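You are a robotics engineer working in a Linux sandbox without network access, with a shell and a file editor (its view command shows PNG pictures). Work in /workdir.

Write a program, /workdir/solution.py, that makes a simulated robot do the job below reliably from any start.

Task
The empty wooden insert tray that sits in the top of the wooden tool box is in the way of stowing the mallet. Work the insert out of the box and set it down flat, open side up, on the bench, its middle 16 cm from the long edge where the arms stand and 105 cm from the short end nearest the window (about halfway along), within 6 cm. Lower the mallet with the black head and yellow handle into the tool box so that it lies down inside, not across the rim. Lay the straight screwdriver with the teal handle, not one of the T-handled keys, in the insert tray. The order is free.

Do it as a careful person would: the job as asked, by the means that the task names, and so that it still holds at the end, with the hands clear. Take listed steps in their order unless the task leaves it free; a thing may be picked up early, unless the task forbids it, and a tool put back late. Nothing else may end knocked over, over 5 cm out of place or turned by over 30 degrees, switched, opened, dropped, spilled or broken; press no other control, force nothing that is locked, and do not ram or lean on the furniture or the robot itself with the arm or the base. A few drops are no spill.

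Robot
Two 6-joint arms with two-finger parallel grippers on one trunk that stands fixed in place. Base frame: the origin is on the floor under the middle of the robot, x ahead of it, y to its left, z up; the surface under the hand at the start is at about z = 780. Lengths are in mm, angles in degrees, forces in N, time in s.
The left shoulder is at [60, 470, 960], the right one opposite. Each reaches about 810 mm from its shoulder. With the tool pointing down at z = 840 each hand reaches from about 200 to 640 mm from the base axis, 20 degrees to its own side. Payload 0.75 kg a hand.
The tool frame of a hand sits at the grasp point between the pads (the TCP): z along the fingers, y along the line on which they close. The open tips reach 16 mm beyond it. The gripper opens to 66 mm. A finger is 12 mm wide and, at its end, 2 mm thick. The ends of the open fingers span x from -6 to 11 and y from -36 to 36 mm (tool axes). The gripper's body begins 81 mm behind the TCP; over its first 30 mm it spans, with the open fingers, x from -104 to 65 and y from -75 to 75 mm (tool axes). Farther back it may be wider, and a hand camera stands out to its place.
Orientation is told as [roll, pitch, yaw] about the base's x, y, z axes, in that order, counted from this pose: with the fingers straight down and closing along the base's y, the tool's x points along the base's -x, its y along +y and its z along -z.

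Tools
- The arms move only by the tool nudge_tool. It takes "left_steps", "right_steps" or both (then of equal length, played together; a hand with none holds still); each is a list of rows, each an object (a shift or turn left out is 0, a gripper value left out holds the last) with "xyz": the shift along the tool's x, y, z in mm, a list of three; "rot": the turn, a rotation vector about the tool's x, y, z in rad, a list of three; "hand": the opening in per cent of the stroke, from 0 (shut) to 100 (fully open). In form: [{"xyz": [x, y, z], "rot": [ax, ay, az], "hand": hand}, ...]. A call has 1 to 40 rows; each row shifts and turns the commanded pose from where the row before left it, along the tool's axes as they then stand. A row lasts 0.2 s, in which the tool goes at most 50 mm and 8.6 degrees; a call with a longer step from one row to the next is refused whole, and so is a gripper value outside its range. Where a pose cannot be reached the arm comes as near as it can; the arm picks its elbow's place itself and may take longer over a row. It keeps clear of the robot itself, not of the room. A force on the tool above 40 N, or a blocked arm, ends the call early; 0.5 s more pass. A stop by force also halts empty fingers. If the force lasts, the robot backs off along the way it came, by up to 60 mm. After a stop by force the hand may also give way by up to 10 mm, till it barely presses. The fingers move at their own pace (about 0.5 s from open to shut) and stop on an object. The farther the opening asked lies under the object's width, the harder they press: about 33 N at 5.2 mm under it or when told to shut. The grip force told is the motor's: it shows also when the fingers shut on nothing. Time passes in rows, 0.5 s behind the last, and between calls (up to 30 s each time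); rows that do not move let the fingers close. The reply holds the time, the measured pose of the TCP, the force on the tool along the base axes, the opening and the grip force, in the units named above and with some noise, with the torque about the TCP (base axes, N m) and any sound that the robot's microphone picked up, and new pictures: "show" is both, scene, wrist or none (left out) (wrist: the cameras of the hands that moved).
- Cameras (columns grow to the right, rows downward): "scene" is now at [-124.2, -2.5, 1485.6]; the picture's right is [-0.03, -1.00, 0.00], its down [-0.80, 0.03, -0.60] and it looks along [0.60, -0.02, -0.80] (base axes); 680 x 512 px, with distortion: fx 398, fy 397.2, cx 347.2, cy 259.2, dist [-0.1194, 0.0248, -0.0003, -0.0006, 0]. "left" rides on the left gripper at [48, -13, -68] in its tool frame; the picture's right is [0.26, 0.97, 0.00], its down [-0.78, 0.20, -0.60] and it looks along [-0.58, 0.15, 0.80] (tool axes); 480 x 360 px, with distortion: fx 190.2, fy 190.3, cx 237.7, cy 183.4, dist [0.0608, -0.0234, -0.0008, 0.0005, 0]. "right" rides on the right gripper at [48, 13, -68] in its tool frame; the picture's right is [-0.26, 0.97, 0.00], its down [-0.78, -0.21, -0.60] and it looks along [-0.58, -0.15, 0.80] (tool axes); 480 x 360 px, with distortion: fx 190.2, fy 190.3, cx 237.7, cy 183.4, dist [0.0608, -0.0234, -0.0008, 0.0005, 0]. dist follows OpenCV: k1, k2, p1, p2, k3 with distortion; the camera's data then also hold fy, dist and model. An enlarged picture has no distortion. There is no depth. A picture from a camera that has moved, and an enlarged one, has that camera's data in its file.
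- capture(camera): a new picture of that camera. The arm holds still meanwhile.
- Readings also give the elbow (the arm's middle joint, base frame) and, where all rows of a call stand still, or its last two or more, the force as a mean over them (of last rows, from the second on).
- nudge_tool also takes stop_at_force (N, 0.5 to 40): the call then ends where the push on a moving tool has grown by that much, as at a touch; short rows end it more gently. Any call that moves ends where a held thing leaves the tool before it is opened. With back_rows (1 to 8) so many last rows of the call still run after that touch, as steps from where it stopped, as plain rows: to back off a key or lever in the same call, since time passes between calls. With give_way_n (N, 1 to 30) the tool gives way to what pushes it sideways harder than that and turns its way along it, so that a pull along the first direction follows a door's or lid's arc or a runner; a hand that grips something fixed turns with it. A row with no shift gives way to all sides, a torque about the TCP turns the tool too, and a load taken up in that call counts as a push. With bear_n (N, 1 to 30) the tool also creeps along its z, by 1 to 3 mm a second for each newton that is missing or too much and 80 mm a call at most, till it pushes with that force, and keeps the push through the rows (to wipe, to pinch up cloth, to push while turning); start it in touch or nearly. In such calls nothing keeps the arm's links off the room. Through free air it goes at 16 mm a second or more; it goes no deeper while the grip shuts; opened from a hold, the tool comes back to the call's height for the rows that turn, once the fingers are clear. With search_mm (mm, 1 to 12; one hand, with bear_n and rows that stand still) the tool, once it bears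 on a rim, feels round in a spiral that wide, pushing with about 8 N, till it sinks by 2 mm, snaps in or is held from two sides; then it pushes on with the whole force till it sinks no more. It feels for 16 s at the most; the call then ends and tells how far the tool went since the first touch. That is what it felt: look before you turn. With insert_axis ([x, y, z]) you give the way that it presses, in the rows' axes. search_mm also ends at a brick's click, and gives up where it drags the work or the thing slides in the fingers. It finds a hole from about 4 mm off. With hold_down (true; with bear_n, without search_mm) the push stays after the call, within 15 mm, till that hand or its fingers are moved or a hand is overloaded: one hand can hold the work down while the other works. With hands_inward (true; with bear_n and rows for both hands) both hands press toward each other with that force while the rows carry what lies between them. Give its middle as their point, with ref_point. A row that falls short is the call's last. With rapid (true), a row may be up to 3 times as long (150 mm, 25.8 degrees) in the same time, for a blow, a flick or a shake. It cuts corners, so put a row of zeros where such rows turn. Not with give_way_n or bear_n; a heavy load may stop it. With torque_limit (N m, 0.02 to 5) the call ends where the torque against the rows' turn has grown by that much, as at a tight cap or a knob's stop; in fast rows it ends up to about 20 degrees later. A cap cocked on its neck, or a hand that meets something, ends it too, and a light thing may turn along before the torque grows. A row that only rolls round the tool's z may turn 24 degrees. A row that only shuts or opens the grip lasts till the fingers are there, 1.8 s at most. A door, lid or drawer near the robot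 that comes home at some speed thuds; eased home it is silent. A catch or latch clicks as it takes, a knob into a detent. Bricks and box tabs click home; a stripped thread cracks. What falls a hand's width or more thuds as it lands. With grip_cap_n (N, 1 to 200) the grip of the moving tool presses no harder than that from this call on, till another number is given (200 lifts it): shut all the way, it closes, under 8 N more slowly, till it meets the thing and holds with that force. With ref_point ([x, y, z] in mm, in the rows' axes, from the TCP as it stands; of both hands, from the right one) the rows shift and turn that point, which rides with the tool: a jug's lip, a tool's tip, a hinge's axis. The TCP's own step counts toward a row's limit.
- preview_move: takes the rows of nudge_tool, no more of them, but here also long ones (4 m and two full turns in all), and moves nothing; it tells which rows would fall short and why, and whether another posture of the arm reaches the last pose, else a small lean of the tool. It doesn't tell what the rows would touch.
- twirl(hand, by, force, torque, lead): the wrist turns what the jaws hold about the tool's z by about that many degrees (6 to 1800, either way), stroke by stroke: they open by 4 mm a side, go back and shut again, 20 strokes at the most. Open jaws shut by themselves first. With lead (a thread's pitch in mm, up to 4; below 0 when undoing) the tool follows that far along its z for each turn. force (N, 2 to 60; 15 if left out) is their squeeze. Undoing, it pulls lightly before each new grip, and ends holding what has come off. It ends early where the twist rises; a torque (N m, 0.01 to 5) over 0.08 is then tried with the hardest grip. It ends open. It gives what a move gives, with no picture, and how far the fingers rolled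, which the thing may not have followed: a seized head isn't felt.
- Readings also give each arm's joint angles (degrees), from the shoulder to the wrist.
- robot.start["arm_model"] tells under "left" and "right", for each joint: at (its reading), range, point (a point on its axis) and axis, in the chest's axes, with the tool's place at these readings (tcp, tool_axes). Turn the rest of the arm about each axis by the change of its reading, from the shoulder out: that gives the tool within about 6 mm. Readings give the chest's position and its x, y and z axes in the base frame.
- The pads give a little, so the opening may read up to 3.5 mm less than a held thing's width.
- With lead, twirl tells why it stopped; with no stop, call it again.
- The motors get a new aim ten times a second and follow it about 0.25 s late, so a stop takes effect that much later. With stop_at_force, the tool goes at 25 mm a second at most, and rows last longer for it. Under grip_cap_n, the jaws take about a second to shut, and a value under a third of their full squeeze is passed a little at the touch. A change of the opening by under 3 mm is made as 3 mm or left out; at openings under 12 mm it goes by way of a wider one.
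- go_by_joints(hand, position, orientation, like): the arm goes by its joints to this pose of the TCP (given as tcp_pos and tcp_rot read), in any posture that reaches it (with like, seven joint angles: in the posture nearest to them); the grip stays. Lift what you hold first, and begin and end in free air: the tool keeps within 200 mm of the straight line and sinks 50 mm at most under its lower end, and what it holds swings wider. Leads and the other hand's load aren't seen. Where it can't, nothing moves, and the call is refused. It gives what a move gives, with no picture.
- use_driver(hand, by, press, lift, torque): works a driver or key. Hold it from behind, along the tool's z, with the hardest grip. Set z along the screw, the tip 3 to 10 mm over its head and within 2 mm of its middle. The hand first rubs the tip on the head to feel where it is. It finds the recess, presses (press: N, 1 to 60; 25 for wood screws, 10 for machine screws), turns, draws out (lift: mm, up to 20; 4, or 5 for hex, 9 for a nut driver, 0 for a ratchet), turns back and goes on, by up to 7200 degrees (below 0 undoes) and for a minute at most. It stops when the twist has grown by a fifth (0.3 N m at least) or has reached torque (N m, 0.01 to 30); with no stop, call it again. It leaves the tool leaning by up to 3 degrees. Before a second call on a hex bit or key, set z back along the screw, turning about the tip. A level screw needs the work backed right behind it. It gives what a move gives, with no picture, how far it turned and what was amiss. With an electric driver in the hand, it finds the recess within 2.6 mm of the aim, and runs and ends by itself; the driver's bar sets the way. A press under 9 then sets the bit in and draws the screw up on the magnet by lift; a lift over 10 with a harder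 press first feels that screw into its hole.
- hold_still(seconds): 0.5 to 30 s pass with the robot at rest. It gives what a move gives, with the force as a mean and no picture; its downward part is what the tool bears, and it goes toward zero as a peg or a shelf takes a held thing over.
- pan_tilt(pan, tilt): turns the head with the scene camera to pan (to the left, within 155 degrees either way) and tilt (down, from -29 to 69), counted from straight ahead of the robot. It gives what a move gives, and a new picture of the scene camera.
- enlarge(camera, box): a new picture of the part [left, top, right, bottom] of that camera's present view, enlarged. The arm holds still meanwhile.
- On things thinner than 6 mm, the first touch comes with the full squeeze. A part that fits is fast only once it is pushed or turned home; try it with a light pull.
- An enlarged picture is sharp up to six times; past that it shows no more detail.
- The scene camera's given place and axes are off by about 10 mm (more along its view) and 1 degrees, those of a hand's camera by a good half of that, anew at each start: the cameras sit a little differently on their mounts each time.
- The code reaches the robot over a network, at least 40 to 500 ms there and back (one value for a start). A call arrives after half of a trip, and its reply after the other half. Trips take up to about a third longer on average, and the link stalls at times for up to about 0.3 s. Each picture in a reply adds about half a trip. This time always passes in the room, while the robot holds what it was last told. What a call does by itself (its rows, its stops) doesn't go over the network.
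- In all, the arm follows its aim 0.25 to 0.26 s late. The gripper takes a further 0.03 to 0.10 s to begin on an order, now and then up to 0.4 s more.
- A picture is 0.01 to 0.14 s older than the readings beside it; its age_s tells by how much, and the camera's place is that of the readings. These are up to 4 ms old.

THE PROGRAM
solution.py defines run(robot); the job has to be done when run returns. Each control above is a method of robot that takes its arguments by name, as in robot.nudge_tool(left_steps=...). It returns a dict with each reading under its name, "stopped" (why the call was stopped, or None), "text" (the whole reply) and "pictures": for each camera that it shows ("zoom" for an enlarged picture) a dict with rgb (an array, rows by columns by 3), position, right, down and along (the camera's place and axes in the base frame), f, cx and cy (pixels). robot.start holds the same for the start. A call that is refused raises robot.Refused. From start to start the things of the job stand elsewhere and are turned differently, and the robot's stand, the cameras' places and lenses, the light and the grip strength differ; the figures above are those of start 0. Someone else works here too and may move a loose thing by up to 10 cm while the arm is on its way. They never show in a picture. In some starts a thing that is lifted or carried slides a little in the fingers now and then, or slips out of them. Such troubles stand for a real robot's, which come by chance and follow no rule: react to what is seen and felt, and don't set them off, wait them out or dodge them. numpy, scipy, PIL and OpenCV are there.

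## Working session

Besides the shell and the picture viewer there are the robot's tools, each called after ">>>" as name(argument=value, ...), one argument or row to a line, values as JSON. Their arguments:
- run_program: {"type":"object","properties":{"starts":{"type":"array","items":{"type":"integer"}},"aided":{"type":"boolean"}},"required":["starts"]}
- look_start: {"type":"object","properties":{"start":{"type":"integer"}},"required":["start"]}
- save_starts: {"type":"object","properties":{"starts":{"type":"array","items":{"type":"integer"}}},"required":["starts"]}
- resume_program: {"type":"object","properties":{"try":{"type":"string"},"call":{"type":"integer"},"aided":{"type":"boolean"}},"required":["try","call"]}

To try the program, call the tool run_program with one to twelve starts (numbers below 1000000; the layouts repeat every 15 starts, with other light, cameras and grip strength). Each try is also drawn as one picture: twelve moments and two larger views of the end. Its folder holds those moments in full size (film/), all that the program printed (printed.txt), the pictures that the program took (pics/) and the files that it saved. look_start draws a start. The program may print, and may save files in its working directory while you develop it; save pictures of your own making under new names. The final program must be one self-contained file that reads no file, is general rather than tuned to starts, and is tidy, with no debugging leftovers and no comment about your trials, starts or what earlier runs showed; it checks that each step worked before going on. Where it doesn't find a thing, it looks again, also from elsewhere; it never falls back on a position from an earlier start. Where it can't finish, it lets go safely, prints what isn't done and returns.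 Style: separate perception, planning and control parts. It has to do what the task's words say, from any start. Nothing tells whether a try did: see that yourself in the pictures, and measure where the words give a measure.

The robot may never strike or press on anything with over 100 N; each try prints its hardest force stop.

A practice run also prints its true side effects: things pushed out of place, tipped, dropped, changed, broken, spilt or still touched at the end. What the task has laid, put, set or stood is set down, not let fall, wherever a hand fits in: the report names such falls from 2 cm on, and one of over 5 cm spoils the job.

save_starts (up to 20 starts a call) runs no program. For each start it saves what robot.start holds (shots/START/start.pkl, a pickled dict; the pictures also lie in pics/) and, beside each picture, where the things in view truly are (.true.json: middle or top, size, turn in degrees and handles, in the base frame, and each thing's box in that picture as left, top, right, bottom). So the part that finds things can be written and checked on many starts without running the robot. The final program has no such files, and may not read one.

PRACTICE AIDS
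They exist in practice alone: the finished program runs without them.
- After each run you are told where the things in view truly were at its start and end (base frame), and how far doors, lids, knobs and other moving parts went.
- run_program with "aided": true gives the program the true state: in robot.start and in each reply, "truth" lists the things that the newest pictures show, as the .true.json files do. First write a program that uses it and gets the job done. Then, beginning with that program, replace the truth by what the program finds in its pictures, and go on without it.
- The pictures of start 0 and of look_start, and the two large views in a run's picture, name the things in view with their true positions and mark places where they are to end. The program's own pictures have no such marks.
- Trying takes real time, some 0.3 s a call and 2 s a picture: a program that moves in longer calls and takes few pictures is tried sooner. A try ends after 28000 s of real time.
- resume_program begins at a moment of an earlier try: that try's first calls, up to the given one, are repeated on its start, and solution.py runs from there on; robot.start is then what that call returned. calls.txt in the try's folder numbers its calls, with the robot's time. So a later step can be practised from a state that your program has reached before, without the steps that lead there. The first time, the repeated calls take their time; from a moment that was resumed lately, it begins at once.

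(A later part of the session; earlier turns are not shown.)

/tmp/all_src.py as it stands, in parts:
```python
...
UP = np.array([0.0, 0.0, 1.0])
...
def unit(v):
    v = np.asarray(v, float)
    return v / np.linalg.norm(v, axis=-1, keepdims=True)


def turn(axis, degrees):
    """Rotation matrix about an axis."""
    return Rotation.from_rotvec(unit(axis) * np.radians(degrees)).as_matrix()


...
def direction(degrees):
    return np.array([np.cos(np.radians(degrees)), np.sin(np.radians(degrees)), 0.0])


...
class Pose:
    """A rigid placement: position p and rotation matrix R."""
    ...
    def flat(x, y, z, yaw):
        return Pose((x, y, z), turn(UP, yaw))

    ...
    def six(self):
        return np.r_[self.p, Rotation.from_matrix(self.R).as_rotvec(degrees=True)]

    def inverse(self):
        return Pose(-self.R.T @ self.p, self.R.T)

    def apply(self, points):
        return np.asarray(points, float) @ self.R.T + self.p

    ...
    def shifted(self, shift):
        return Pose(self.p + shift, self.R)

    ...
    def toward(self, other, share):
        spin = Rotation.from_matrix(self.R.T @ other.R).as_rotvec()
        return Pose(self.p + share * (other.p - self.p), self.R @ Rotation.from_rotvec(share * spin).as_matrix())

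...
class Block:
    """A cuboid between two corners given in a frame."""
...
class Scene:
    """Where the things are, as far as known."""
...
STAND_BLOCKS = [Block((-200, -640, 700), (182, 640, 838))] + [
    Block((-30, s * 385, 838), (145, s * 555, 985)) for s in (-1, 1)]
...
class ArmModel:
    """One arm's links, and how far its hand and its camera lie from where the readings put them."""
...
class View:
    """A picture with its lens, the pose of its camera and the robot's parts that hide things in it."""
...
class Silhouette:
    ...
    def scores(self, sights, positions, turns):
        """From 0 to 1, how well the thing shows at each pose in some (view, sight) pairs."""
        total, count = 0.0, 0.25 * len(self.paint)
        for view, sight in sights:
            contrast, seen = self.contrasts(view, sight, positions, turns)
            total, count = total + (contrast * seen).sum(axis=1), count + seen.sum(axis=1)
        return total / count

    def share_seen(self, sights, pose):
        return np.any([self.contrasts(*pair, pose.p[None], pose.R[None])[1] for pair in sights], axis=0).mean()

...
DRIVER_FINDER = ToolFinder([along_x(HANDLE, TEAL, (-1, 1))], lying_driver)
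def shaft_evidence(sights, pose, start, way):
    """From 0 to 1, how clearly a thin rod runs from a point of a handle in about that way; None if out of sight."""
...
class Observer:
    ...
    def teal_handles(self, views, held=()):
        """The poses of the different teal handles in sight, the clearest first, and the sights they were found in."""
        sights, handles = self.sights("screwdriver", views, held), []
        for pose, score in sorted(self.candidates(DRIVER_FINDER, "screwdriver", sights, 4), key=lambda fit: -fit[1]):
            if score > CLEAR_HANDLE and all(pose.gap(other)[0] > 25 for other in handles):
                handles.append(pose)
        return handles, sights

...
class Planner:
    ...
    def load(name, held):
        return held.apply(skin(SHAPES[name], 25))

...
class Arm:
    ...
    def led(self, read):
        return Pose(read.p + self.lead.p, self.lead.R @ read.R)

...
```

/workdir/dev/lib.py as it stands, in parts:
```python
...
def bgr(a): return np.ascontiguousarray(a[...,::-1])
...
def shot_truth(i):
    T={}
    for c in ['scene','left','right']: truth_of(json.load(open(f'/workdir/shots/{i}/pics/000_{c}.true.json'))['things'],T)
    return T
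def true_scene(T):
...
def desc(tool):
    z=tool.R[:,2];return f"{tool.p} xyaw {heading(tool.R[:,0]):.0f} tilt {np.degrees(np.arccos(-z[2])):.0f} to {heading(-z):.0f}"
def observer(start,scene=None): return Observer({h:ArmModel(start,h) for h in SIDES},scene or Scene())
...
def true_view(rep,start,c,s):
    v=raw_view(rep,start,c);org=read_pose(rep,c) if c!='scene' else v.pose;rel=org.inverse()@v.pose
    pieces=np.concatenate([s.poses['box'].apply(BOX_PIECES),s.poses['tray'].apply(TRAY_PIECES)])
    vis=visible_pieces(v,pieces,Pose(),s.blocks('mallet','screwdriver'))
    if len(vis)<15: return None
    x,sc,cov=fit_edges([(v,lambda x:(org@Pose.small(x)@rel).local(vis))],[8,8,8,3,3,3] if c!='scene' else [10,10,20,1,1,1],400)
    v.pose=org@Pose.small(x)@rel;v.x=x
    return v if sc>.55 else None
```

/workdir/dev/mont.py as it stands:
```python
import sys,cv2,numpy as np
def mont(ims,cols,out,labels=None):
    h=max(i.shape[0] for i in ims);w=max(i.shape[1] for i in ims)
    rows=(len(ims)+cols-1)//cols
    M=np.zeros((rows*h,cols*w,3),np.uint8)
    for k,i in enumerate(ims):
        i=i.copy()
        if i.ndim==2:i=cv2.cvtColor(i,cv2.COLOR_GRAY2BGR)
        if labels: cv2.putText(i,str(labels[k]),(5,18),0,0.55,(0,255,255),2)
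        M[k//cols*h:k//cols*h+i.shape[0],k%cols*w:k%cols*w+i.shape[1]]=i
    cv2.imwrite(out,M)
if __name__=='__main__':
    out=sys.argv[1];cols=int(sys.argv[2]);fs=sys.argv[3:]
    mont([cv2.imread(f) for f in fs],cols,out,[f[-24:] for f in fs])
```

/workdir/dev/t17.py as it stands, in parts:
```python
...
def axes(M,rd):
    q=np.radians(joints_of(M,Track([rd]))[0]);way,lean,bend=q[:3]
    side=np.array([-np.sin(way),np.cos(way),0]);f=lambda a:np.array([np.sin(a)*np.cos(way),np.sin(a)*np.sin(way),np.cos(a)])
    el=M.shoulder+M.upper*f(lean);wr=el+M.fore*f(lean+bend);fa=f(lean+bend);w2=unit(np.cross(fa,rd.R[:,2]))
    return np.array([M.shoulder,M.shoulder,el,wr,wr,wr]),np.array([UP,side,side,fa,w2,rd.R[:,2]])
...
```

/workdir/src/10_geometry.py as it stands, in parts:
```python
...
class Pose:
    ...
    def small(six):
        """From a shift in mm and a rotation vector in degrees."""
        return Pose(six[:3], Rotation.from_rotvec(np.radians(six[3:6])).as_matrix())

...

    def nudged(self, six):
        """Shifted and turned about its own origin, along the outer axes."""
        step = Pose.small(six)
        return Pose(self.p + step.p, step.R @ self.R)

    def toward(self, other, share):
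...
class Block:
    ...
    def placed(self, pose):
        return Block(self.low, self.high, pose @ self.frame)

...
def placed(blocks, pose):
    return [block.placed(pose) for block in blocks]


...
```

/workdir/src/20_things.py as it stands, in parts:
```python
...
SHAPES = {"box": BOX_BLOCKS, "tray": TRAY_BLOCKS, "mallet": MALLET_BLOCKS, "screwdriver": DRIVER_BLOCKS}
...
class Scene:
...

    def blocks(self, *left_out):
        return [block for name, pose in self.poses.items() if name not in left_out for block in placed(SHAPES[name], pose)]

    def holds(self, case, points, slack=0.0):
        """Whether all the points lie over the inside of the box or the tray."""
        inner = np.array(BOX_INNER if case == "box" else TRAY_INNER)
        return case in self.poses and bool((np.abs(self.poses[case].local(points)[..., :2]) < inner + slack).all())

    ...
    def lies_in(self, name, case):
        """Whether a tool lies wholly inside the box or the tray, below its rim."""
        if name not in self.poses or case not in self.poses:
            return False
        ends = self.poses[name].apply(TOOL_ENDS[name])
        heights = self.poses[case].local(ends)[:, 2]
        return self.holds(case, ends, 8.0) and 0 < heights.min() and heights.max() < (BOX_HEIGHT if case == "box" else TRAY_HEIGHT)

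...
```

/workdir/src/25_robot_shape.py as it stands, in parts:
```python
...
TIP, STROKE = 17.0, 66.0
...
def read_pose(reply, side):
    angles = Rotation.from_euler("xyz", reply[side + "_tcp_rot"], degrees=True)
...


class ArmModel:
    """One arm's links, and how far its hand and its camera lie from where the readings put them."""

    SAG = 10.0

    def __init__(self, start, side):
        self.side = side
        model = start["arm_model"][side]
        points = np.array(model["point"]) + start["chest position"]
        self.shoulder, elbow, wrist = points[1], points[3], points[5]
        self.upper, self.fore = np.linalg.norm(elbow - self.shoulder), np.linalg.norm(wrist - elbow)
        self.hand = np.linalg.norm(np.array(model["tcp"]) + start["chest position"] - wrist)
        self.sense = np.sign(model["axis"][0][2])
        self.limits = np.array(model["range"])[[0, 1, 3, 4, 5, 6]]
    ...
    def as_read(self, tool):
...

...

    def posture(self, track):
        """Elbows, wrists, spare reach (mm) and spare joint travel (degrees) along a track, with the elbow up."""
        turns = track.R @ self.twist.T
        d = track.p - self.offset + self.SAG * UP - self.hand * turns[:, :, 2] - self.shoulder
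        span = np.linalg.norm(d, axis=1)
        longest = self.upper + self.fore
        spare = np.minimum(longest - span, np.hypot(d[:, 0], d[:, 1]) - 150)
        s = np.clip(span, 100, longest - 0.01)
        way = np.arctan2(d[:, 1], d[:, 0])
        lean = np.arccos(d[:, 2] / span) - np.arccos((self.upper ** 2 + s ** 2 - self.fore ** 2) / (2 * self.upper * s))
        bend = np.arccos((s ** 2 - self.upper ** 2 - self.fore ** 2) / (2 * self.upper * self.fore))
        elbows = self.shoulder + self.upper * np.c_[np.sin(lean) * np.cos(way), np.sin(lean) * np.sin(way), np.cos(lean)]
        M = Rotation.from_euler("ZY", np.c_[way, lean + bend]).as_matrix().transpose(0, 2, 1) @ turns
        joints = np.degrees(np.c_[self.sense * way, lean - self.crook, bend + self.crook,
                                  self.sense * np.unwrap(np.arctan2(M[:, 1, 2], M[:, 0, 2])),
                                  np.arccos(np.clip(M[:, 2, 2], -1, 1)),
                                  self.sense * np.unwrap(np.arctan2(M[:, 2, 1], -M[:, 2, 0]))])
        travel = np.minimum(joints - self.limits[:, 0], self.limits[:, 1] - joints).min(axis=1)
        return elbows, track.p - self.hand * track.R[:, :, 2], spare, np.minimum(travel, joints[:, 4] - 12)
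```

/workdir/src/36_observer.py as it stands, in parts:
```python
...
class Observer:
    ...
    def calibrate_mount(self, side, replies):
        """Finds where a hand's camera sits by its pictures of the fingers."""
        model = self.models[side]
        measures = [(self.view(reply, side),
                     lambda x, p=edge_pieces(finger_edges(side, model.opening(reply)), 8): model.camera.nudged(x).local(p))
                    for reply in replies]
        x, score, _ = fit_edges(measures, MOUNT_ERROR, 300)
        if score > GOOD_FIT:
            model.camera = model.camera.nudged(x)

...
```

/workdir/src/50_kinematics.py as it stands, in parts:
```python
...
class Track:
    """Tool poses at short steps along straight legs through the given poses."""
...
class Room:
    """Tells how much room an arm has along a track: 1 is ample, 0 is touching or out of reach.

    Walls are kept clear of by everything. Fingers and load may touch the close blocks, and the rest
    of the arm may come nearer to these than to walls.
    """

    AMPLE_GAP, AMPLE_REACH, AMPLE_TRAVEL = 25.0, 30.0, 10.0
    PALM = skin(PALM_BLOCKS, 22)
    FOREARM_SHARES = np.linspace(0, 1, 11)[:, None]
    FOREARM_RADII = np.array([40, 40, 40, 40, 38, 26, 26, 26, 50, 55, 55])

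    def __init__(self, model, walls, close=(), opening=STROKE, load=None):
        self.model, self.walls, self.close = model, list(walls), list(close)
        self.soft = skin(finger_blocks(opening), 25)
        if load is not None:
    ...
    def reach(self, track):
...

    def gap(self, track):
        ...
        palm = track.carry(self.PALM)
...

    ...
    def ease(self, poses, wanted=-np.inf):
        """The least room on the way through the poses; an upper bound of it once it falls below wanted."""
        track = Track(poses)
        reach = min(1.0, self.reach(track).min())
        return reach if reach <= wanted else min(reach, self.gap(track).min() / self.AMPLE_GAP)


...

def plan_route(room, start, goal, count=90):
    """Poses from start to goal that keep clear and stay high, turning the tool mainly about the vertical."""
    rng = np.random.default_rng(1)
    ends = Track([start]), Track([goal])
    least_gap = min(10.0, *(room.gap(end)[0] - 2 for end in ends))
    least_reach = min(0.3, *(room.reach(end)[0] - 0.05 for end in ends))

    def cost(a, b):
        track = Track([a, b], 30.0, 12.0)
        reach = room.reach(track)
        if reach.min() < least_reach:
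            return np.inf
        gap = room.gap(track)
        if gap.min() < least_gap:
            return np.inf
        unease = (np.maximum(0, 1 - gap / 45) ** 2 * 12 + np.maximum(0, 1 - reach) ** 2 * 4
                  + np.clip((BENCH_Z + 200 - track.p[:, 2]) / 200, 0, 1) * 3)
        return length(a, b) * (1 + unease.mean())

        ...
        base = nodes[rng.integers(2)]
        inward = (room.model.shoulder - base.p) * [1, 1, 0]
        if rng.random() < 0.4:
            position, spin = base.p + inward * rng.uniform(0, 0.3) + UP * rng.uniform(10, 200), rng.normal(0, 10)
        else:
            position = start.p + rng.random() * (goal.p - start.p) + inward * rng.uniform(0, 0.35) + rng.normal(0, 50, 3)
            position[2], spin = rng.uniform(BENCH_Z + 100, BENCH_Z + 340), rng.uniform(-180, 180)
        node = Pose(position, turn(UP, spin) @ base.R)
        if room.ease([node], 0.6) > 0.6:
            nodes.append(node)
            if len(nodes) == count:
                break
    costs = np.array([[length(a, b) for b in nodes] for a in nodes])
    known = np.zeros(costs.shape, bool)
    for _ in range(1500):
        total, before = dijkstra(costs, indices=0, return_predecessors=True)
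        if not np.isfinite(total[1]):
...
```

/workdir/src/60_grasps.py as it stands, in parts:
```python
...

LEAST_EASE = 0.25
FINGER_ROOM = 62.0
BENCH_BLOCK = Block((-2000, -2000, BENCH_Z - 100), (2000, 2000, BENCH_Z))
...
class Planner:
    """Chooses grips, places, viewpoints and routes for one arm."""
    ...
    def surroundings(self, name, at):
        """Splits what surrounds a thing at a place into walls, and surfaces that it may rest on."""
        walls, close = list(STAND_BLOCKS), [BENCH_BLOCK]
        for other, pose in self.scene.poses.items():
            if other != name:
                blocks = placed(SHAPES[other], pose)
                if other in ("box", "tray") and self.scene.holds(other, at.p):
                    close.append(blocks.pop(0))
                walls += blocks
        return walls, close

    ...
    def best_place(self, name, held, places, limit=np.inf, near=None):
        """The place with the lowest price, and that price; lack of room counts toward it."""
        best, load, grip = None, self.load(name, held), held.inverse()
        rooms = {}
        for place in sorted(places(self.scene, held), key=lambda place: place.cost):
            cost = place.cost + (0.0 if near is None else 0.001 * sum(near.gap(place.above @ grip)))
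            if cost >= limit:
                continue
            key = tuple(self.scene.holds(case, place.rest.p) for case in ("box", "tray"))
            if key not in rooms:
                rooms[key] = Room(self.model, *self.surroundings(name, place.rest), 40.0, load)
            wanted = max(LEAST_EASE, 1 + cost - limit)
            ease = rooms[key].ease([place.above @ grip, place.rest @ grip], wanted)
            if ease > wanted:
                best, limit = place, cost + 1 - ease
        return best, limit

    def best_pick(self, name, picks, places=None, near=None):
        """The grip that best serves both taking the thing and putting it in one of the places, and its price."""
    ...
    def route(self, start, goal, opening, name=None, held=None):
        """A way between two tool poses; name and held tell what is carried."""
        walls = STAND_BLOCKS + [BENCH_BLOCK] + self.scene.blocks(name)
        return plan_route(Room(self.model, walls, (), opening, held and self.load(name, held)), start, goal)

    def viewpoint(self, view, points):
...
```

```bash
cd /workdir && cat > dev/viewlog.py <<'E'
from lib import *
def load_view(d):
    v=View(dict(rgb=d['rgb'],f=d['focal'][0],fy=d['focal'][1],cx=d['centre'][0],cy=d['centre'][1],dist=d['dist']),Pose(*d['pose']))
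    v.screens=[Block(a,b,Pose(p,R)) for a,b,p,R in d['screens']];return v
def load_scene(P):
    s=Scene();s.poses={k:Pose(*p) for k,p in P.items()};return s
def entries(run):
    L=pickle.load(open(f'/workdir/runs/{run}/log.pkl','rb'));return L,L['views']
E
python - <<'E'
import sys;sys.path.insert(0,'dev')
from viewlog import *
L,E=entries('009_start1')
for e in E:
    if e[2]=='screwdriver' and e[0] in (16,93):
        vs=[load_view(d) for d in e[3]]
        cv2.imwrite(f'view/z{e[0]}.png',np.vstack([np.hstack([bgr(v.rgb) for v in vs[:2]]),np.hstack([bgr(v.rgb) for v in vs[2:4]])]))
E
```

```text
Traceback (most recent call last):
  File "<stdin>", line 7, in <module>
ValueError: all the input array dimensions except for the concatenation axis must match exactly, but along dimension 0, the array at index 0 has size 512 and the array at index 1 has size 513
```

View /workdir/view/z93.png

```text
The path /workdir/view/z93.png does not exist. Please provide a valid path.
```

```bash
cd /workdir && cat dev/mont.py; python - <<'E'
import sys;sys.path.insert(0,'dev')
from viewlog import *
L,E=entries('009_start1')
for e in E:
    if e[2]=='screwdriver' and e[0] in (16,93):
        vs=[cv2.resize(bgr(load_view(d).rgb),(680,512)) for d in e[3]]
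        cv2.imwrite(f'view/z{e[0]}.png',np.vstack([np.hstack(vs[:2]),np.hstack(vs[2:4])]))
E
```

```text
import sys,cv2,numpy as np
def mont(ims,cols,out,labels=None):
    h=max(i.shape[0] for i in ims);w=max(i.shape[1] for i in ims)
    rows=(len(ims)+cols-1)//cols
    M=np.zeros((rows*h,cols*w,3),np.uint8)
    for k,i in enumerate(ims):
        i=i.copy()
        if i.ndim==2:i=cv2.cvtColor(i,cv2.COLOR_GRAY2BGR)
        if labels: cv2.putText(i,str(labels[k]),(5,18),0,0.55,(0,255,255),2)
        M[k//cols*h:k//cols*h+i.shape[0],k%cols*w:k%cols*w+i.shape[1]]=i
    cv2.imwrite(out,M)
if __name__=='__main__':
    out=sys.argv[1];cols=int(sys.argv[2]);fs=sys.argv[3:]
    mont([cv2.imread(f) for f in fs],cols,out,[f[-24:] for f in fs])
```

View /workdir/view/z93.png

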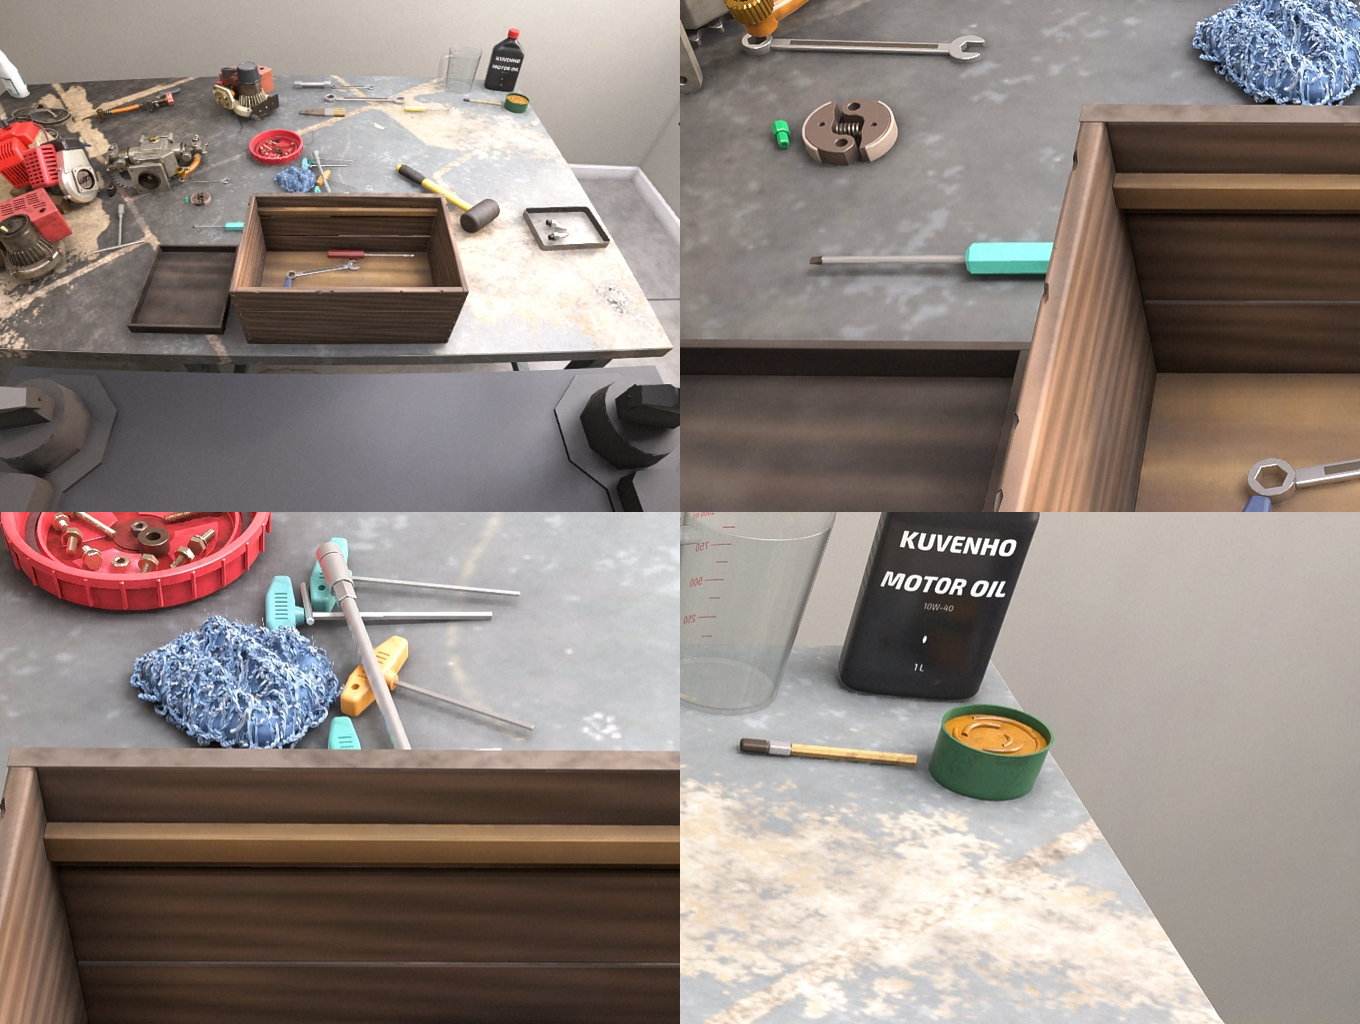

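```bash
cd /workdir && python - <<'E'
import sys;sys.path.insert(0,'dev')
from viewlog import *
L,E=entries('009_start1')
for e in E:
    if e[2]=='screwdriver' and e[0] in (16,):
        vs=[load_view(d) for d in e[3]];s=load_scene(e[4]);O=observer(L['start'],s)
        H,S=O.teal_handles(vs)
        for h in H:
            print(h,round(float(DRIVER_FINDER.whole.scores(S,h.p[None],h.R[None])[0]),2),DRIVER_FINDER.whole.share_seen(S,h),[shaft_evidence(S,h,direction(w)*5,w) for w in (90,-90)],[shaft_evidence(S,p,(35,0,-2),0) for p in (h,h@Pose.flat(0,0,0,180))])
L7=pickle.load(open('runs/007_start2/log.pkl','rb'));print([(t,list(r['pictures'])) for t,r in L7])
E
```

```text
[580.8, 250.1, 789.0] [0.0, 0.0, -85.1] 0.68 0.5555555555555556 [0.01943810284137726, 0.010084371082484722] [None, 0.8952447772026062]
[691.0, 60.3, 789.0] [0.0, 0.0, -174.0] 0.56 0.2777777777777778 [None, None] [None, 0.8955287337303162]
[1200.0, -657.0, 789.0] [0.0, 0.0, 137.6] 0.39 1.0 [0.008054887875914574, 0.009406487457454205] [0.03597802668809891, 0.4821219742298126]
[('start', ['scene', 'right', 'left']), ('park', []), ('w100', ['right', 'left']), ('w50', ['right', 'left']), ('pan0', ['scene']), ('pan-38', ['scene']), ('pan38', ['scene'])]
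```

```bash
cd /workdir && python - <<'E'
import re
# ---- arm model: joints split out, play
p='src/25_robot_shape.py';s=open(p).read()
i=s.index('    def posture(self, track):')
s=s[:i]+'''    def joints(self, points, turns):
        """Joint angles and elbows for read tool poses, with the elbow up, and how much reach is to spare."""
        d = points - self.hand * turns[:, :, 2] - self.shoulder
        span = np.linalg.norm(d, axis=1)
        longest = self.upper + self.fore
        s = np.clip(span, 100, longest - 0.01)
        way = np.arctan2(d[:, 1], d[:, 0])
        lean = np.arccos(d[:, 2] / span) - np.arccos((self.upper ** 2 + s ** 2 - self.fore ** 2) / (2 * self.upper * s))
        bend = np.arccos((s ** 2 - self.upper ** 2 - self.fore ** 2) / (2 * self.upper * self.fore))
        elbows = self.shoulder + self.upper * np.c_[np.sin(lean) * np.cos(way), np.sin(lean) * np.sin(way), np.cos(lean)]
        M = Rotation.from_euler("ZY", np.c_[way, lean + bend]).as_matrix().transpose(0, 2, 1) @ turns
        angles = np.degrees(np.c_[self.sense * way, lean - self.crook, bend + self.crook,
                                  self.sense * np.unwrap(np.arctan2(M[:, 1, 2], M[:, 0, 2])),
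                                  np.arccos(np.clip(M[:, 2, 2], -1, 1)),
                                  self.sense * np.unwrap(np.arctan2(M[:, 2, 1], -M[:, 2, 0]))])
        return angles, elbows, np.minimum(longest - span, np.hypot(d[:, 0], d[:, 1]) - 100)

    def posture(self, track):
        """Elbows, wrists, spare reach (mm) and spare joint travel (degrees) along a track."""
        angles, elbows, spare = self.joints(track.p - self.offset + self.SAG * UP, track.R @ self.twist.T)
        travel = np.minimum(angles - self.limits[:, 0], self.limits[:, 1] - angles).min(axis=1)
        return elbows, track.p - self.hand * track.R[:, :, 2], spare, np.minimum(travel, angles[:, 4] - 12)

    def against_friction(self, track, drive):
        """Aims that draw the tool along a track of read poses: shoulder and elbow lead by what their friction holds back.

        The drive tells, from -1 to 1, which way these two joints were last driven; the one at the end is returned too.
        """
        angles, elbows, _ = self.joints(track.p, track.R)
        aims = []
        for pose, elbow, step in zip(track.poses(), elbows, np.diff(angles[:, 1:3], axis=0, prepend=angles[:1, 1:3])):
            drive = np.clip(drive + step / self.REVERSAL, -1, 1)
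            outward = (pose.apply((0, 0, -self.hand)) - self.shoulder) * [1, 1, 0]
            leads = drive * (self.SHOULDER_PLAY * np.linalg.norm((pose.p - self.shoulder)[:2]), self.ELBOW_PLAY)
            for pivot, lead in ((elbow, leads[1]), (self.shoulder, leads[0])):
                pose = Pose(pivot, turn(np.cross(UP, outward), lead)) @ pose.shifted(-pivot)
            aims.append(pose)
        return aims, drive
'''
s=s.replace("    SAG = 10.0\n","    SAG = 10.0\n    SHOULDER_PLAY, ELBOW_PLAY, REVERSAL = 0.0018, 0.55, 0.2  # degrees per mm of reach, degrees, degrees\n")
open(p,'w').write(s)

p='src/50_kinematics.py';s=open(p).read()
s=s.replace("25.0, 30.0, 10.0","25.0, 75.0, 10.0")
s=s.replace("return reach if reach <= wanted else min(reach, self.gap(track).min() / self.AMPLE_GAP)","return reach if reach <= max(wanted, 0) else reach * min(1.0, self.gap(track).min() / self.AMPLE_GAP)")
s=s.replace("def plan_route(room, start, goal, count=90):","def plan_route(room, start, goal, clearance, count=90):")
s=s.replace("least_gap = min(10.0, *(","least_gap = min(clearance, *(")
open(p,'w').write(s)
E
cat > src/70_control.py <<'E'
# ----------------------------------------------------------------------------
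# Control
# ----------------------------------------------------------------------------

class Setback(Exception):
    """A step did not work out."""


class Link:
    """The robot, with the last reply that held readings."""

    def __init__(self, robot):
        self.robot, self.reply = robot, robot.start

    def call(self, control, **arguments):
        try:
            reply = getattr(self.robot, control)(**arguments)
        except self.robot.Refused as refusal:
            raise Setback(f"{control} was refused: {refusal}") from refusal
        if "left_tcp_pos" in reply:
            self.reply = reply
        return reply


class Arm:
    """Moves one arm to true tool poses. Its soft joints trail the aim, so the aim keeps the lead that it has."""

    MAX_ROWS = 40
    BRISK, CAREFUL, FEELING = (36.0, 8.0), (20.0, 6.0), (5.0, 1.5)
    TOUCH, PROBE = 12.0, 8.0

    def __init__(self, link, model):
        self.link, self.model, self.side = link, model, model.side
        self.aim, self.drive = self.read, np.zeros(2)
        self.load = None

    @property
    def read(self):
        return read_pose(self.link.reply, self.side)

    @property
    def tool(self):
        return self.model.tool(self.link.reply)

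    @property
    def opening(self):
        return self.model.opening(self.link.reply)

    def nudge(self, rows, **options):
        return self.link.call("nudge_tool", **{self.side + "_steps": rows}, **options)

    def pause(self, show):
        """Holds still for a moment; returns the readings and the pictures asked for."""
        return self.nudge([{}], show=show)

    def set_jaws(self, opening):
        self.nudge([{"hand": float(np.clip(100 * opening / STROKE, 0, 100))}, {}])

    def steer(self, poses, pace, **options):
        """Moves through the poses; returns why the robot stopped on the way, or None."""
        track = Track([self.read] + [self.model.as_read(pose) for pose in poses], *pace)
        aims, drive = self.model.against_friction(track, self.drive)
        lead = Pose(self.aim.p - aims[0].p, self.aim.R @ aims[0].R.T)
        aims = Track([Pose(aim.p + lead.p, lead.R @ aim.R) for aim in aims], 1.25 * pace[0], 1.05 * pace[1]).poses()
        for first in range(0, len(aims) - 1, self.MAX_ROWS):
            part = aims[first:first + self.MAX_ROWS + 1]
            steps = [(a.inverse() @ b).six() for a, b in zip(part, part[1:])]
            stopped = self.nudge([{"xyz": step[:3].tolist(), "rot": np.radians(step[3:]).tolist()} for step in steps],
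                                 **options)["stopped"]
            self.aim = part[-1]
            if stopped or self.aim.gap(self.read)[0] > 90:
                self.resume(track, lead, stopped or "")
                return stopped or "the arm fell short"
        self.drive = drive
        return None

    def resume(self, track, lead, stopped):
        """Works out where the aim stands after a move along the track has ended early."""
        if "row's line" in stopped:
            (_, *_, aim), self.drive = self.model.against_friction(Track([track.poses()[0], self.read]), self.drive)
            self.aim = Pose(aim.p + lead.p, lead.R @ aim.R)
        else:
            self.aim, self.drive = self.read, np.zeros(2)

    def move(self, poses, pace=CAREFUL, within=None):
        """Moves through free air and, if asked, corrects till the tool is within so many mm of the last pose."""
        for _ in range(4):
            stopped = self.steer(poses, pace)
            if stopped:
                raise Setback(f"the {self.side} arm stopped: {stopped}")
            distance, angle = self.tool.gap(poses[-1])
            if within is None or (distance < within and angle < within / 2):
                return
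            poses = poses[-1:]

    def feel(self, target, beyond=0.0):
        """Goes straight to a pose, and on by beyond, till something bears; returns how far it stayed short.

        Friction in the joints can feel like a touch, so only what also stops short, unguarded steps counts.
        """
        way, stalls = unit(target.p - self.tool.p), 0

        def short():
            return (target.p - self.tool.p) @ way

        for _ in range(10):
            before = short()
            if before < 3.0 or stalls == 2:
                break
            self.steer([self.tool.toward(target, min(1.0, self.PROBE / before))], self.FEELING)
            stalls = stalls + 1 if before - short() < 2.0 else 0
            if not stalls:
                self.steer([target.shifted(beyond * way)], self.FEELING, stop_at_force=self.TOUCH)
        return short()


E
```

```text
(no output)
```

```bash
cd /workdir && python - <<'E'
p='src/70_control.py';s=open(p).read()
i=s.index('    def steer(');j=s.index('    def feel(')
s=s[:i]+'''    def steer(self, poses, pace, **options):
        """Moves through the poses; returns why the robot stopped on the way, or None."""
        start = self.read
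        aims, drive = self.model.against_friction(Track([start] + [self.model.as_read(pose) for pose in poses], *pace), self.drive)
        lead = Pose(self.aim.p - aims[0].p, self.aim.R @ aims[0].R.T) if self.aim.gap(start)[0] < self.MOST_LEAD else Pose()
        aims = Track([self.aim] + [aim.led(lead) for aim in aims[1:]], 1.25 * pace[0], 1.05 * pace[1]).poses()
        for first in range(0, len(aims) - 1, self.MAX_ROWS):
            part = aims[first:first + self.MAX_ROWS + 1]
            steps = [(a.inverse() @ b).six() for a, b in zip(part, part[1:])]
            rows = [{"xyz": step[:3].tolist(), "rot": np.radians(step[3:]).tolist()} for step in steps]
            stopped = self.nudge(rows, **options)["stopped"]
            if stopped and "measured" in stopped:
                self.aim, self.drive = self.read, np.zeros(2)
                return stopped
            if stopped:
                aims, self.drive = self.model.against_friction(Track([start, self.read]), self.drive)
                self.aim = aims[-1].led(lead)
                return stopped
            self.aim = part[-1]
        self.drive = drive
        return None

    def move(self, poses, pace=CAREFUL, within=None):
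        """Moves through free air and, if asked, corrects till the tool is within so many mm of the last pose."""
        for _ in range(4):
            stopped = self.steer(poses, pace)
            if stopped:
                raise Setback(f"the {self.side} arm stopped: {stopped}")
            distance, angle = self.tool.gap(poses[-1])
            if distance < (within or 40.0) and angle < (within or 40.0) / 2:
                return
            poses = poses[-1:]
        if distance > 20:
            raise Setback(f"the {self.side} arm did not get where it should")

'''+s[j:]
s=s.replace("TOUCH, PROBE = 12.0, 8.0","TOUCH, PROBE, MOST_LEAD = 12.0, 8.0, 80.0")
s=s.replace("        self.load = None\n","")
open(p,'w').write(s)

p='src/10_geometry.py';s=open(p).read()
s=s.replace('''    def nudged(self, six):
        """Shifted and turned about its own origin, along the outer axes."""
        step = Pose.small(six)
        return Pose(self.p + step.p, step.R @ self.R)
''','''    def led(self, step):
        """Shifted and turned about its own origin, along the outer axes."""
        return Pose(self.p + step.p, step.R @ self.R)
''')
open(p,'w').write(s)
p='src/36_observer.py';s=open(p).read()
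s=s.replace("model.camera.nudged(x)","model.camera.led(Pose.small(x))")
open(p,'w').write(s)

p='src/20_things.py';s=open(p).read()
s=s.replace('''    def blocks(self, *left_out):
        return [block for name, pose in self.poses.items() if name not in left_out for block in placed(SHAPES[name], pose)]
''','''    def others(self, name):
        """The poses of all but that thing and what would be carried along with it."""
        along = {name, "screwdriver"} if name == "tray" and self.lies_in("screwdriver", "tray") else {name}
        return {other: pose for other, pose in self.poses.items() if other not in along}

    def blocks(self, left_out=None):
        return [block for name, pose in self.others(left_out).items() for block in placed(SHAPES[name], pose)]
''')
open(p,'w').write(s)

p='src/50_kinematics.py';s=open(p).read()
s=s.replace("def plan_route(room, start, goal, clearance, count=90):","def plan_route(room, start, goal, clearance=18.0, count=90):")
s=s.replace('''    ends = Track([start]), Track([goal])
    least_gap = min(clearance, *(room.gap(end)[0] - 2 for end in ends))
    least_reach = min(0.3, *(room.reach(end)[0] - 0.05 for end in ends))
''','''    ends = Track([start, goal], 1e4, 360.0)
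    end_gaps, least_reach = room.gap(ends) - 3, min(0.4, room.reach(ends).min() - 0.05)
''')
s=s.replace('''        if gap.min() < least_gap:
            return np.inf
''','''        least_gap = (end_gaps + 0.2 * np.linalg.norm(track.p[:, None] - ends.p, axis=2)).min(axis=1)
        if (gap < np.minimum(least_gap, clearance)).any():
            return np.inf
''')
open(p,'w').write(s)

p='src/60_grasps.py';s=open(p).read()
s=s.replace('''        for other, pose in self.scene.poses.items():
            if other != name:
                blocks = placed(SHAPES[other], pose)
                if other in ("box", "tray") and self.scene.holds(other, at.p):
                    close.append(blocks.pop(0))
                walls += blocks
''','''        for other, pose in self.scene.others(name).items():
            blocks = placed(SHAPES[other], pose)
            if other in ("box", "tray") and self.scene.holds(other, at.p):
                close.append(blocks.pop(0))
            walls += blocks
''')
s=s.replace("LEAST_EASE = 0.25","LEAST_EASE = 0.2")
s=s.replace("< 0.8:\n                continue\n            camera.pose","< 0.6:\n                continue\n            camera.pose")
open(p,'w').write(s)
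E
grep -n "blocks('mallet'" dev/lib.py; sed -i "s/s.blocks('mallet','screwdriver')/placed(BOX_BLOCKS,s.poses['box'])+placed(TRAY_BLOCKS,s.poses['tray'])/" dev/lib.py; python dev/t8.py | cut -c1-200
```

```text
40:    vis=visible_pieces(v,pieces,Pose(),s.blocks('mallet','screwdriver'))
0 pull 0.10 [338.2 -26.  954.7] xyaw 180 tilt 25 to 180 2
0 tray 0.28 pe 0.94 le 1.00 [343.  104.  952.5] xyaw 180 tilt 0 to -180 -> [341.  425.  804.5] xyaw 180 tilt 0 to -180 [-12.   0.] [2, 4, 2] 3.8
0 mall 0.15 pe 1.00 le 0.97 [ 548.6 -340.   804. ] xyaw -160 tilt 13 to -160 -> [340. -93. 814.] xyaw 90 tilt 13 to 90 c0.08 [3, 4, 2] 6.0
0 scre 0.63 pe 0.46 le 1.00 [493.4 294.5 801. ] xyaw 89 tilt 10 to -1 -> [367.4 303.6 807. ] xyaw 135 tilt 10 to 45 c0.00 [2, 4, 2] 6.9
1 pull 0.19 [387.  -26.  954.7] xyaw 180 tilt 30 to 180 2
1 tray 0.23 pe 0.81 le 1.00 [391.4 104.  953.8] xyaw 180 tilt 10 to 180 -> [401.4 425.  805.8] xyaw 180 tilt 10 to 180 [0. 0.] [2, 4, 2] 3.3
1 mall 0.58 pe 0.50 le 1.00 [ 655.8 -321.3  804.1] xyaw -140 tilt 17 to -140 -> [390.  -92.  814.1] xyaw -90 tilt 17 to -90 c0.00 [3, 4, 2] 8.2
1 scre 0.44 pe 0.77 le 1.00 [588.5 260.  801. ] xyaw -108 tilt 22 to 102 -> [378.  310.7 807. ] xyaw -139 tilt 22 to 71 c0.00 [3, 3, 2] 4.3
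2 pull 0.67 [385.7  24.  954.6] xyaw 180 tilt 35 to 180 2
2 tray 0.06 pe 0.94 le 1.00 [393.  154.  952.5] xyaw 180 tilt 0 to -180 -> [403.  475.  804.5] xyaw 180 tilt 0 to -180 [0. 0.] [2, 4, 2] 3.2
2 mall 1.44 pe 0.66 le 0.23 [ 649.8 -302.8  803.2] xyaw 178 tilt 38 to 178 -> [390.   73.8 813.2] xyaw -90 tilt 38 to -90 c0.03 [3, 4, 3] 5.3
2 scre 0.15 pe 1.00 le 1.00 [663.3 311.5 800.2] xyaw 168 tilt 30 to 168 -> [388.2 368.2 806.2] xyaw 45 tilt 30 to 45 c0.00 [3, 3, 3] 5.4
3 pull 0.10 [338.2 -26.  954.7] xyaw 180 tilt 25 to 180 2
3 tray 0.06 pe 0.94 le 1.00 [343.  104.  952.5] xyaw 180 tilt 0 to -180 -> [353.  425.  804.5] xyaw 180 tilt 0 to -180 [0. 0.] [2, 4, 2] 3.7
3 mall 0.26 pe 0.99 le 1.00 [ 510.2 -303.7  802.8] xyaw 3 tilt 8 to 3 -> [340.  -70.9 812.8] xyaw 90 tilt 8 to 90 c0.08 [3, 6, 2] 9.5
3 scre 0.10 pe 1.00 le 1.00 [583.5 248.9 800.1] xyaw 174 tilt 20 to 174 -> [387.7 330.  806.1] xyaw -0 tilt 20 to -0 c0.04 [3, 4, 3] 8.8
4 pull 0.88 [435.7  24.  954.6] xyaw 180 tilt 35 to 180 3
4 tray 0.20 pe 0.84 le 1.00 [441.4 154.  953.8] xyaw 180 tilt 10 to 180 -> [451.4 475.  805.8] xyaw 180 tilt 10 to 180 [0. 0.] [2, 4, 2] 3.6
4 mall 0.45 pe 1.00 le 0.74 [ 604.6 -296.   804.1] xyaw 168 tilt 17 to 168 -> [440.  -34.  814.1] xyaw -90 tilt 17 to -90 c0.11 [3, 4, 2] 9.1
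4 scre 0.62 pe 0.56 le 1.00 [649.2 330.2 803.2] xyaw 84 tilt 31 to 107 -> [426.3 360.2 809.2] xyaw 39 tilt 31 to 62 c0.00 [3, 3, 3] 4.8
5 pull 0.10 [331.2 -30.  954.7] xyaw 180 tilt 25 to 180 2
5 tray 0.06 pe 0.94 le 1.00 [336.  100.  952.5] xyaw 180 tilt 0 to -180 -> [353.  425.  804.5] xyaw 180 tilt 0 to -180 [0. 0.] [2, 4, 2] 4.1
5 mall 0.20 pe 1.00 le 1.00 [ 646.8 -402.3  804.1] xyaw 168 tilt 23 to 168 -> [333.  -97.4 814.1] xyaw 90 tilt 23 to 90 c0.12 [3, 4, 2] 3.8
5 scre 0.00 pe 1.00 le 1.00 [545.7 335.8 798. ] xyaw -115 tilt 0 to -180 -> [322.1 302.1 804. ] xyaw 45 tilt 0 to -180 c0.00 [3, 4, 2] 9.6
6 pull 0.20 [387.  -26.  954.7] xyaw 180 tilt 30 to 180 2
6 tray 0.23 pe 0.81 le 1.00 [391.4 104.  953.8] xyaw 180 tilt 10 to 180 -> [401.4 425.  805.8] xyaw 180 tilt 10 to 180 [0. 0.] [2, 4, 2] 3.8
6 mall 0.36 pe 1.00 le 0.88 [ 565.  -328.9  802.8] xyaw -165 tilt 3 to -165 -> [390.  -70.7 812.8] xyaw 90 tilt 3 to 90 c0.08 [3, 4, 2] 6.3
6 scre 0.24 pe 1.00 le 1.00 [642.3 253.7 803.2] xyaw -156 tilt 31 to -179 -> [380.2 306.3 809.2] xyaw 51 tilt 31 to 28 c0.00 [3, 4, 3] 6.3
7 pull 0.37 [435.7 -26.  954.6] xyaw 180 tilt 35 to 180 2
7 tray 0.54 pe 0.54 le 1.00 [440.4 104.  954.3] xyaw 180 tilt 15 to 180 -> [450.4 425.  806.3] xyaw 180 tilt 15 to 180 [0. 0.] [2, 4, 2] 3.0
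7 mall 0.43 pe 0.72 le 0.97 [ 497.8 -313.8  804. ] xyaw -177 tilt 7 to -177 -> [440.  -92.3 814. ] xyaw -90 tilt 7 to -90 c0.08 [2, 4, 2] 4.6
7 scre 0.71 pe 0.38 le 1.00 [619.2 313.2 801. ] xyaw 68 tilt 10 to 158 -> [420.6 303.6 807. ] xyaw 45 tilt 10 to 135 c0.00 [3, 3, 3] 4.9
8 pull 0.67 [385.7  24.  954.6] xyaw 180 tilt 35 to 180 2
8 tray 0.06 pe 0.94 le 1.00 [393.  154.  952.5] xyaw 180 tilt 0 to -180 -> [403.  475.  804.5] xyaw 180 tilt 0 to -180 [0. 0.] [2, 4, 2] 2.9
8 mallet NONE 0.1
8 mall 1.21 pe 0.27 le 1.00 [ 632.1 -136.4  812.2] xyaw 175 tilt 38 to -112 -> [ 485.5 -299.3  812.2] xyaw 168 tilt 38 to -119 c0.26 [3, None, 3] 3.1
8 mall 0.12 pe 1.00 le 1.00 [ 488.2 -295.   804. ] xyaw 180 tilt 7 to 180 -> [390.  -42.3 814. ] xyaw -90 tilt 7 to -90 c0.08 [3, 4, 2] 4.0
8 scre 0.28 pe 0.72 le 1.00 [577.9 378.4 798. ] xyaw 85 tilt 0 to -180 -> [376.3 356.3 804. ] xyaw -135 tilt 0 to -180 c0.00 [3, 4, 2] 5.1
9 pull 0.19 [387.  -26.  954.7] xyaw 180 tilt 30 to 180 2
9 tray 0.23 pe 0.81 le 1.00 [391.4 104.  953.8] xyaw 180 tilt 10 to 180 -> [401.4 425.  805.8] xyaw 180 tilt 10 to 180 [0. 0.] [2, 4, 2] 2.9
9 mall 0.06 pe 1.00 le 1.00 [ 546.9 -332.5  804. ] xyaw -170 tilt 12 to -170 -> [390.  -92.2 814. ] xyaw -90 tilt 12 to -90 c0.00 [3, 4, 2] 3.2
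9 scre 0.59 pe 0.91 le 1.00 [688.8 254.3 802.8] xyaw -170 tilt 41 to 170 -> [394.2 320.2 808.8] xyaw 53 tilt 41 to 33 c0.00 [3, 4, 3] 5.2
10 pull 0.20 [387.  -26.  954.7] xyaw 180 tilt 30 to 180 2
10 tray 0.23 pe 0.81 le 1.00 [391.4 104.  953.8] xyaw 180 tilt 10 to 180 -> [401.4 425.  805.8] xyaw 180 tilt 10 to 180 [0. 0.] [2, 4, 2] 3.0
10 mall 0.36 pe 1.00 le 0.88 [ 533.8 -315.3  802.8] xyaw -18 tilt 3 to -18 -> [390.  -70.7 812.8] xyaw 90 tilt 3 to 90 c0.08 [3, 6, 2] 7.6
10 scre 0.53 pe 0.80 le 1.00 [691.6 232.2 802.8] xyaw 178 tilt 41 to 158 -> [394.2 320.2 808.8] xyaw 53 tilt 41 to 33 c0.00 [3, 4, 3] 5.2
11 pull 0.88 [435.7  24.  954.6] xyaw 180 tilt 35 to 180 3
11 tray 0.21 pe 0.83 le 1.00 [441.4 154.  953.8] xyaw 180 tilt 10 to 180 -> [451.4 475.  805.8] xyaw 180 tilt 10 to 180 [0. 0.] [2, 4, 2] 2.9
11 mall 0.39 pe 1.00 le 0.75 [ 535. -356.  804.] xyaw -176 tilt 12 to -176 -> [440.  -42.2 814. ] xyaw -90 tilt 12 to -90 c0.08 [3, 4, 2] 4.9
11 scre 0.46 pe 0.75 le 1.00 [661.8 280.3 802.8] xyaw 98 tilt 41 to 118 -> [428.9 362.9 808.8] xyaw 37 tilt 41 to 57 c0.00 [3, 3, 3] 4.3
12 pull 0.06 [325.1 -53.  954.3] xyaw 178 tilt 15 to 178 2
12 tray 0.14 pe 0.88 le 1.00 [331.5  77.1 953.2] xyaw 178 tilt 5 to 178 -> [352.3 375.  805.2] xyaw 180 tilt 5 to 180 [0. 0.] [2, 5, 2] 4.6
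12 mall 0.06 pe 1.00 le 1.00 [ 607.9 -348.5  804. ] xyaw 178 tilt 12 to 178 -> [ 322.5 -118.9  814. ] xyaw -92 tilt 12 to -92 c0.00 [3, 4, 2] 4.1
12 scre 0.29 pe 0.95 le 1.00 [601.7 229.8 803.2] xyaw -136 tilt 31 to -159 -> [330.2 256.3 809.2] xyaw 51 tilt 31 to 28 c0.00 [2, 4, 3] 4.6
13 pull 0.10 [338.2 -26.  954.7] xyaw 180 tilt 25 to 180 2
13 tray 0.10 pe 0.94 le 1.00 [343.  104.  952.5] xyaw 180 tilt 0 to -180 -> [341.  425.  804.5] xyaw 180 tilt 0 to -180 [-12.   0.] [2, 4, 2] 2.6
13 mall 0.46 pe 0.97 le 0.85 [ 644.2 -372.5  803.1] xyaw 166 tilt 33 to 166 -> [340.   31.7 813.1] xyaw -90 tilt 33 to -90 c0.00 [3, 4, 2] 4.8
13 scre 0.00 pe 1.00 le 1.00 [559.3 376.1 798. ] xyaw -128 tilt 0 to -180 -> [310.1 302.1 804. ] xyaw 45 tilt 0 to -180 c0.00 [3, 4, 2] 4.7
14 pull 0.10 [338.2 -26.  954.7] xyaw 180 tilt 25 to 180 2
14 tray 0.10 pe 0.94 le 1.00 [343.  104.  952.5] xyaw 180 tilt 0 to -180 -> [341.  425.  804.5] xyaw 180 tilt 0 to -180 [-12.   0.] [2, 4, 2] 2.8
14 mall 0.18 pe 0.98 le 0.98 [ 625.1 -320.8  804.1] xyaw -3 tilt 18 to 177 -> [340.  -93.2 814.1] xyaw -90 tilt 18 to 90 c0.08 [3, 4, 2] 2.8
14 scre 0.06 pe 1.00 le 1.00 [589.2 281.4 800.1] xyaw -156 tilt 20 to -156 -> [313.  305.  806.1] xyaw 45 tilt 20 to 45 c0.00 [3, 3, 3] 5.1
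```

```bash
cd /workdir && python - <<'E'
p='src/50_kinematics.py';s=open(p).read()
s=s.replace("def plan_route(room, start, goal, clearance=18.0, count=90):","def plan_route(room, start, goal, clearance, count):")
s=s.replace("if room.ease([node], 0.6) > 0.6:","if room.ease([node], 0.45) > 0.45:")
open(p,'w').write(s)
p='src/60_grasps.py';s=open(p).read()
s=s.replace('''        return plan_route(Room(self.model, walls, (), opening, held and self.load(name, held)), start, goal)
''','''        room = Room(self.model, walls, (), opening, held and self.load(name, held))
        return plan_route(room, start, goal, 18.0, 90) or plan_route(room, start, goal, 8.0, 150)
''')
open(p,'w').write(s)
E
python - <<'E'
import sys;sys.path.insert(0,'/workdir/dev')
from lib import *
i=8;st=pickle.load(open(f'shots/{i}/start.pkl','rb'));s=true_scene(shot_truth(i));s.poses['tray']=Pose(s.tray_goal)
M=ArmModel(st,'right');P=Planner(M,s)
pick,pr=P.best_pick('mallet',far_mallet_picks,mallet_rests);place,_=P.best_place('mallet',pick.held,mallet_rests);g=pick.held.inverse()
print(pr,desc(pick.tool),s.poses['mallet'],s.poses['box'],place.rest)
room=Room(M,STAND_BLOCKS+[BENCH_BLOCK]+s.blocks('mallet'),(),20,P.load('mallet',pick.held))
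t=Track([pick.ready,pick.tool,pick.carried,place.above@g],30);print(room.gap(t),room.reach(t)*75)
r=P.route(pick.carried,place.above@g,20,'mallet',pick.held);print(r)
E
```

```text
1.2121095918639813 [ 632.1 -136.4  812.2] xyaw 175 tilt 38 to -112 [576.5, -138.9, 809.0] [0.0, 3.0, 7.0] [390.0, 30.0, 780.0] [0.0, 0.0, 0.0] [430.0, -295.0, 809.0] [0.0, 3.0, 0.0]
[ 8.5 14.3 18.9 -0.8 19.2 26.   8.3 -4.8 -4.6 -4.1 14.7 34.6 43.6 44.2] [ 62.2  54.4  45.6  35.9  34.8  33.1  58.9  84.4 109.6 134.5 159.  182.5 176.5 173.5]
[[632.1, -136.4, 852.2] [143.9, 13.3, 175.4], [586.9, -328.5, 933.4] [143.9, 13.3, -162.3], [485.5, -299.3, 857.2] [143.9, 13.3, 168.4]]
```

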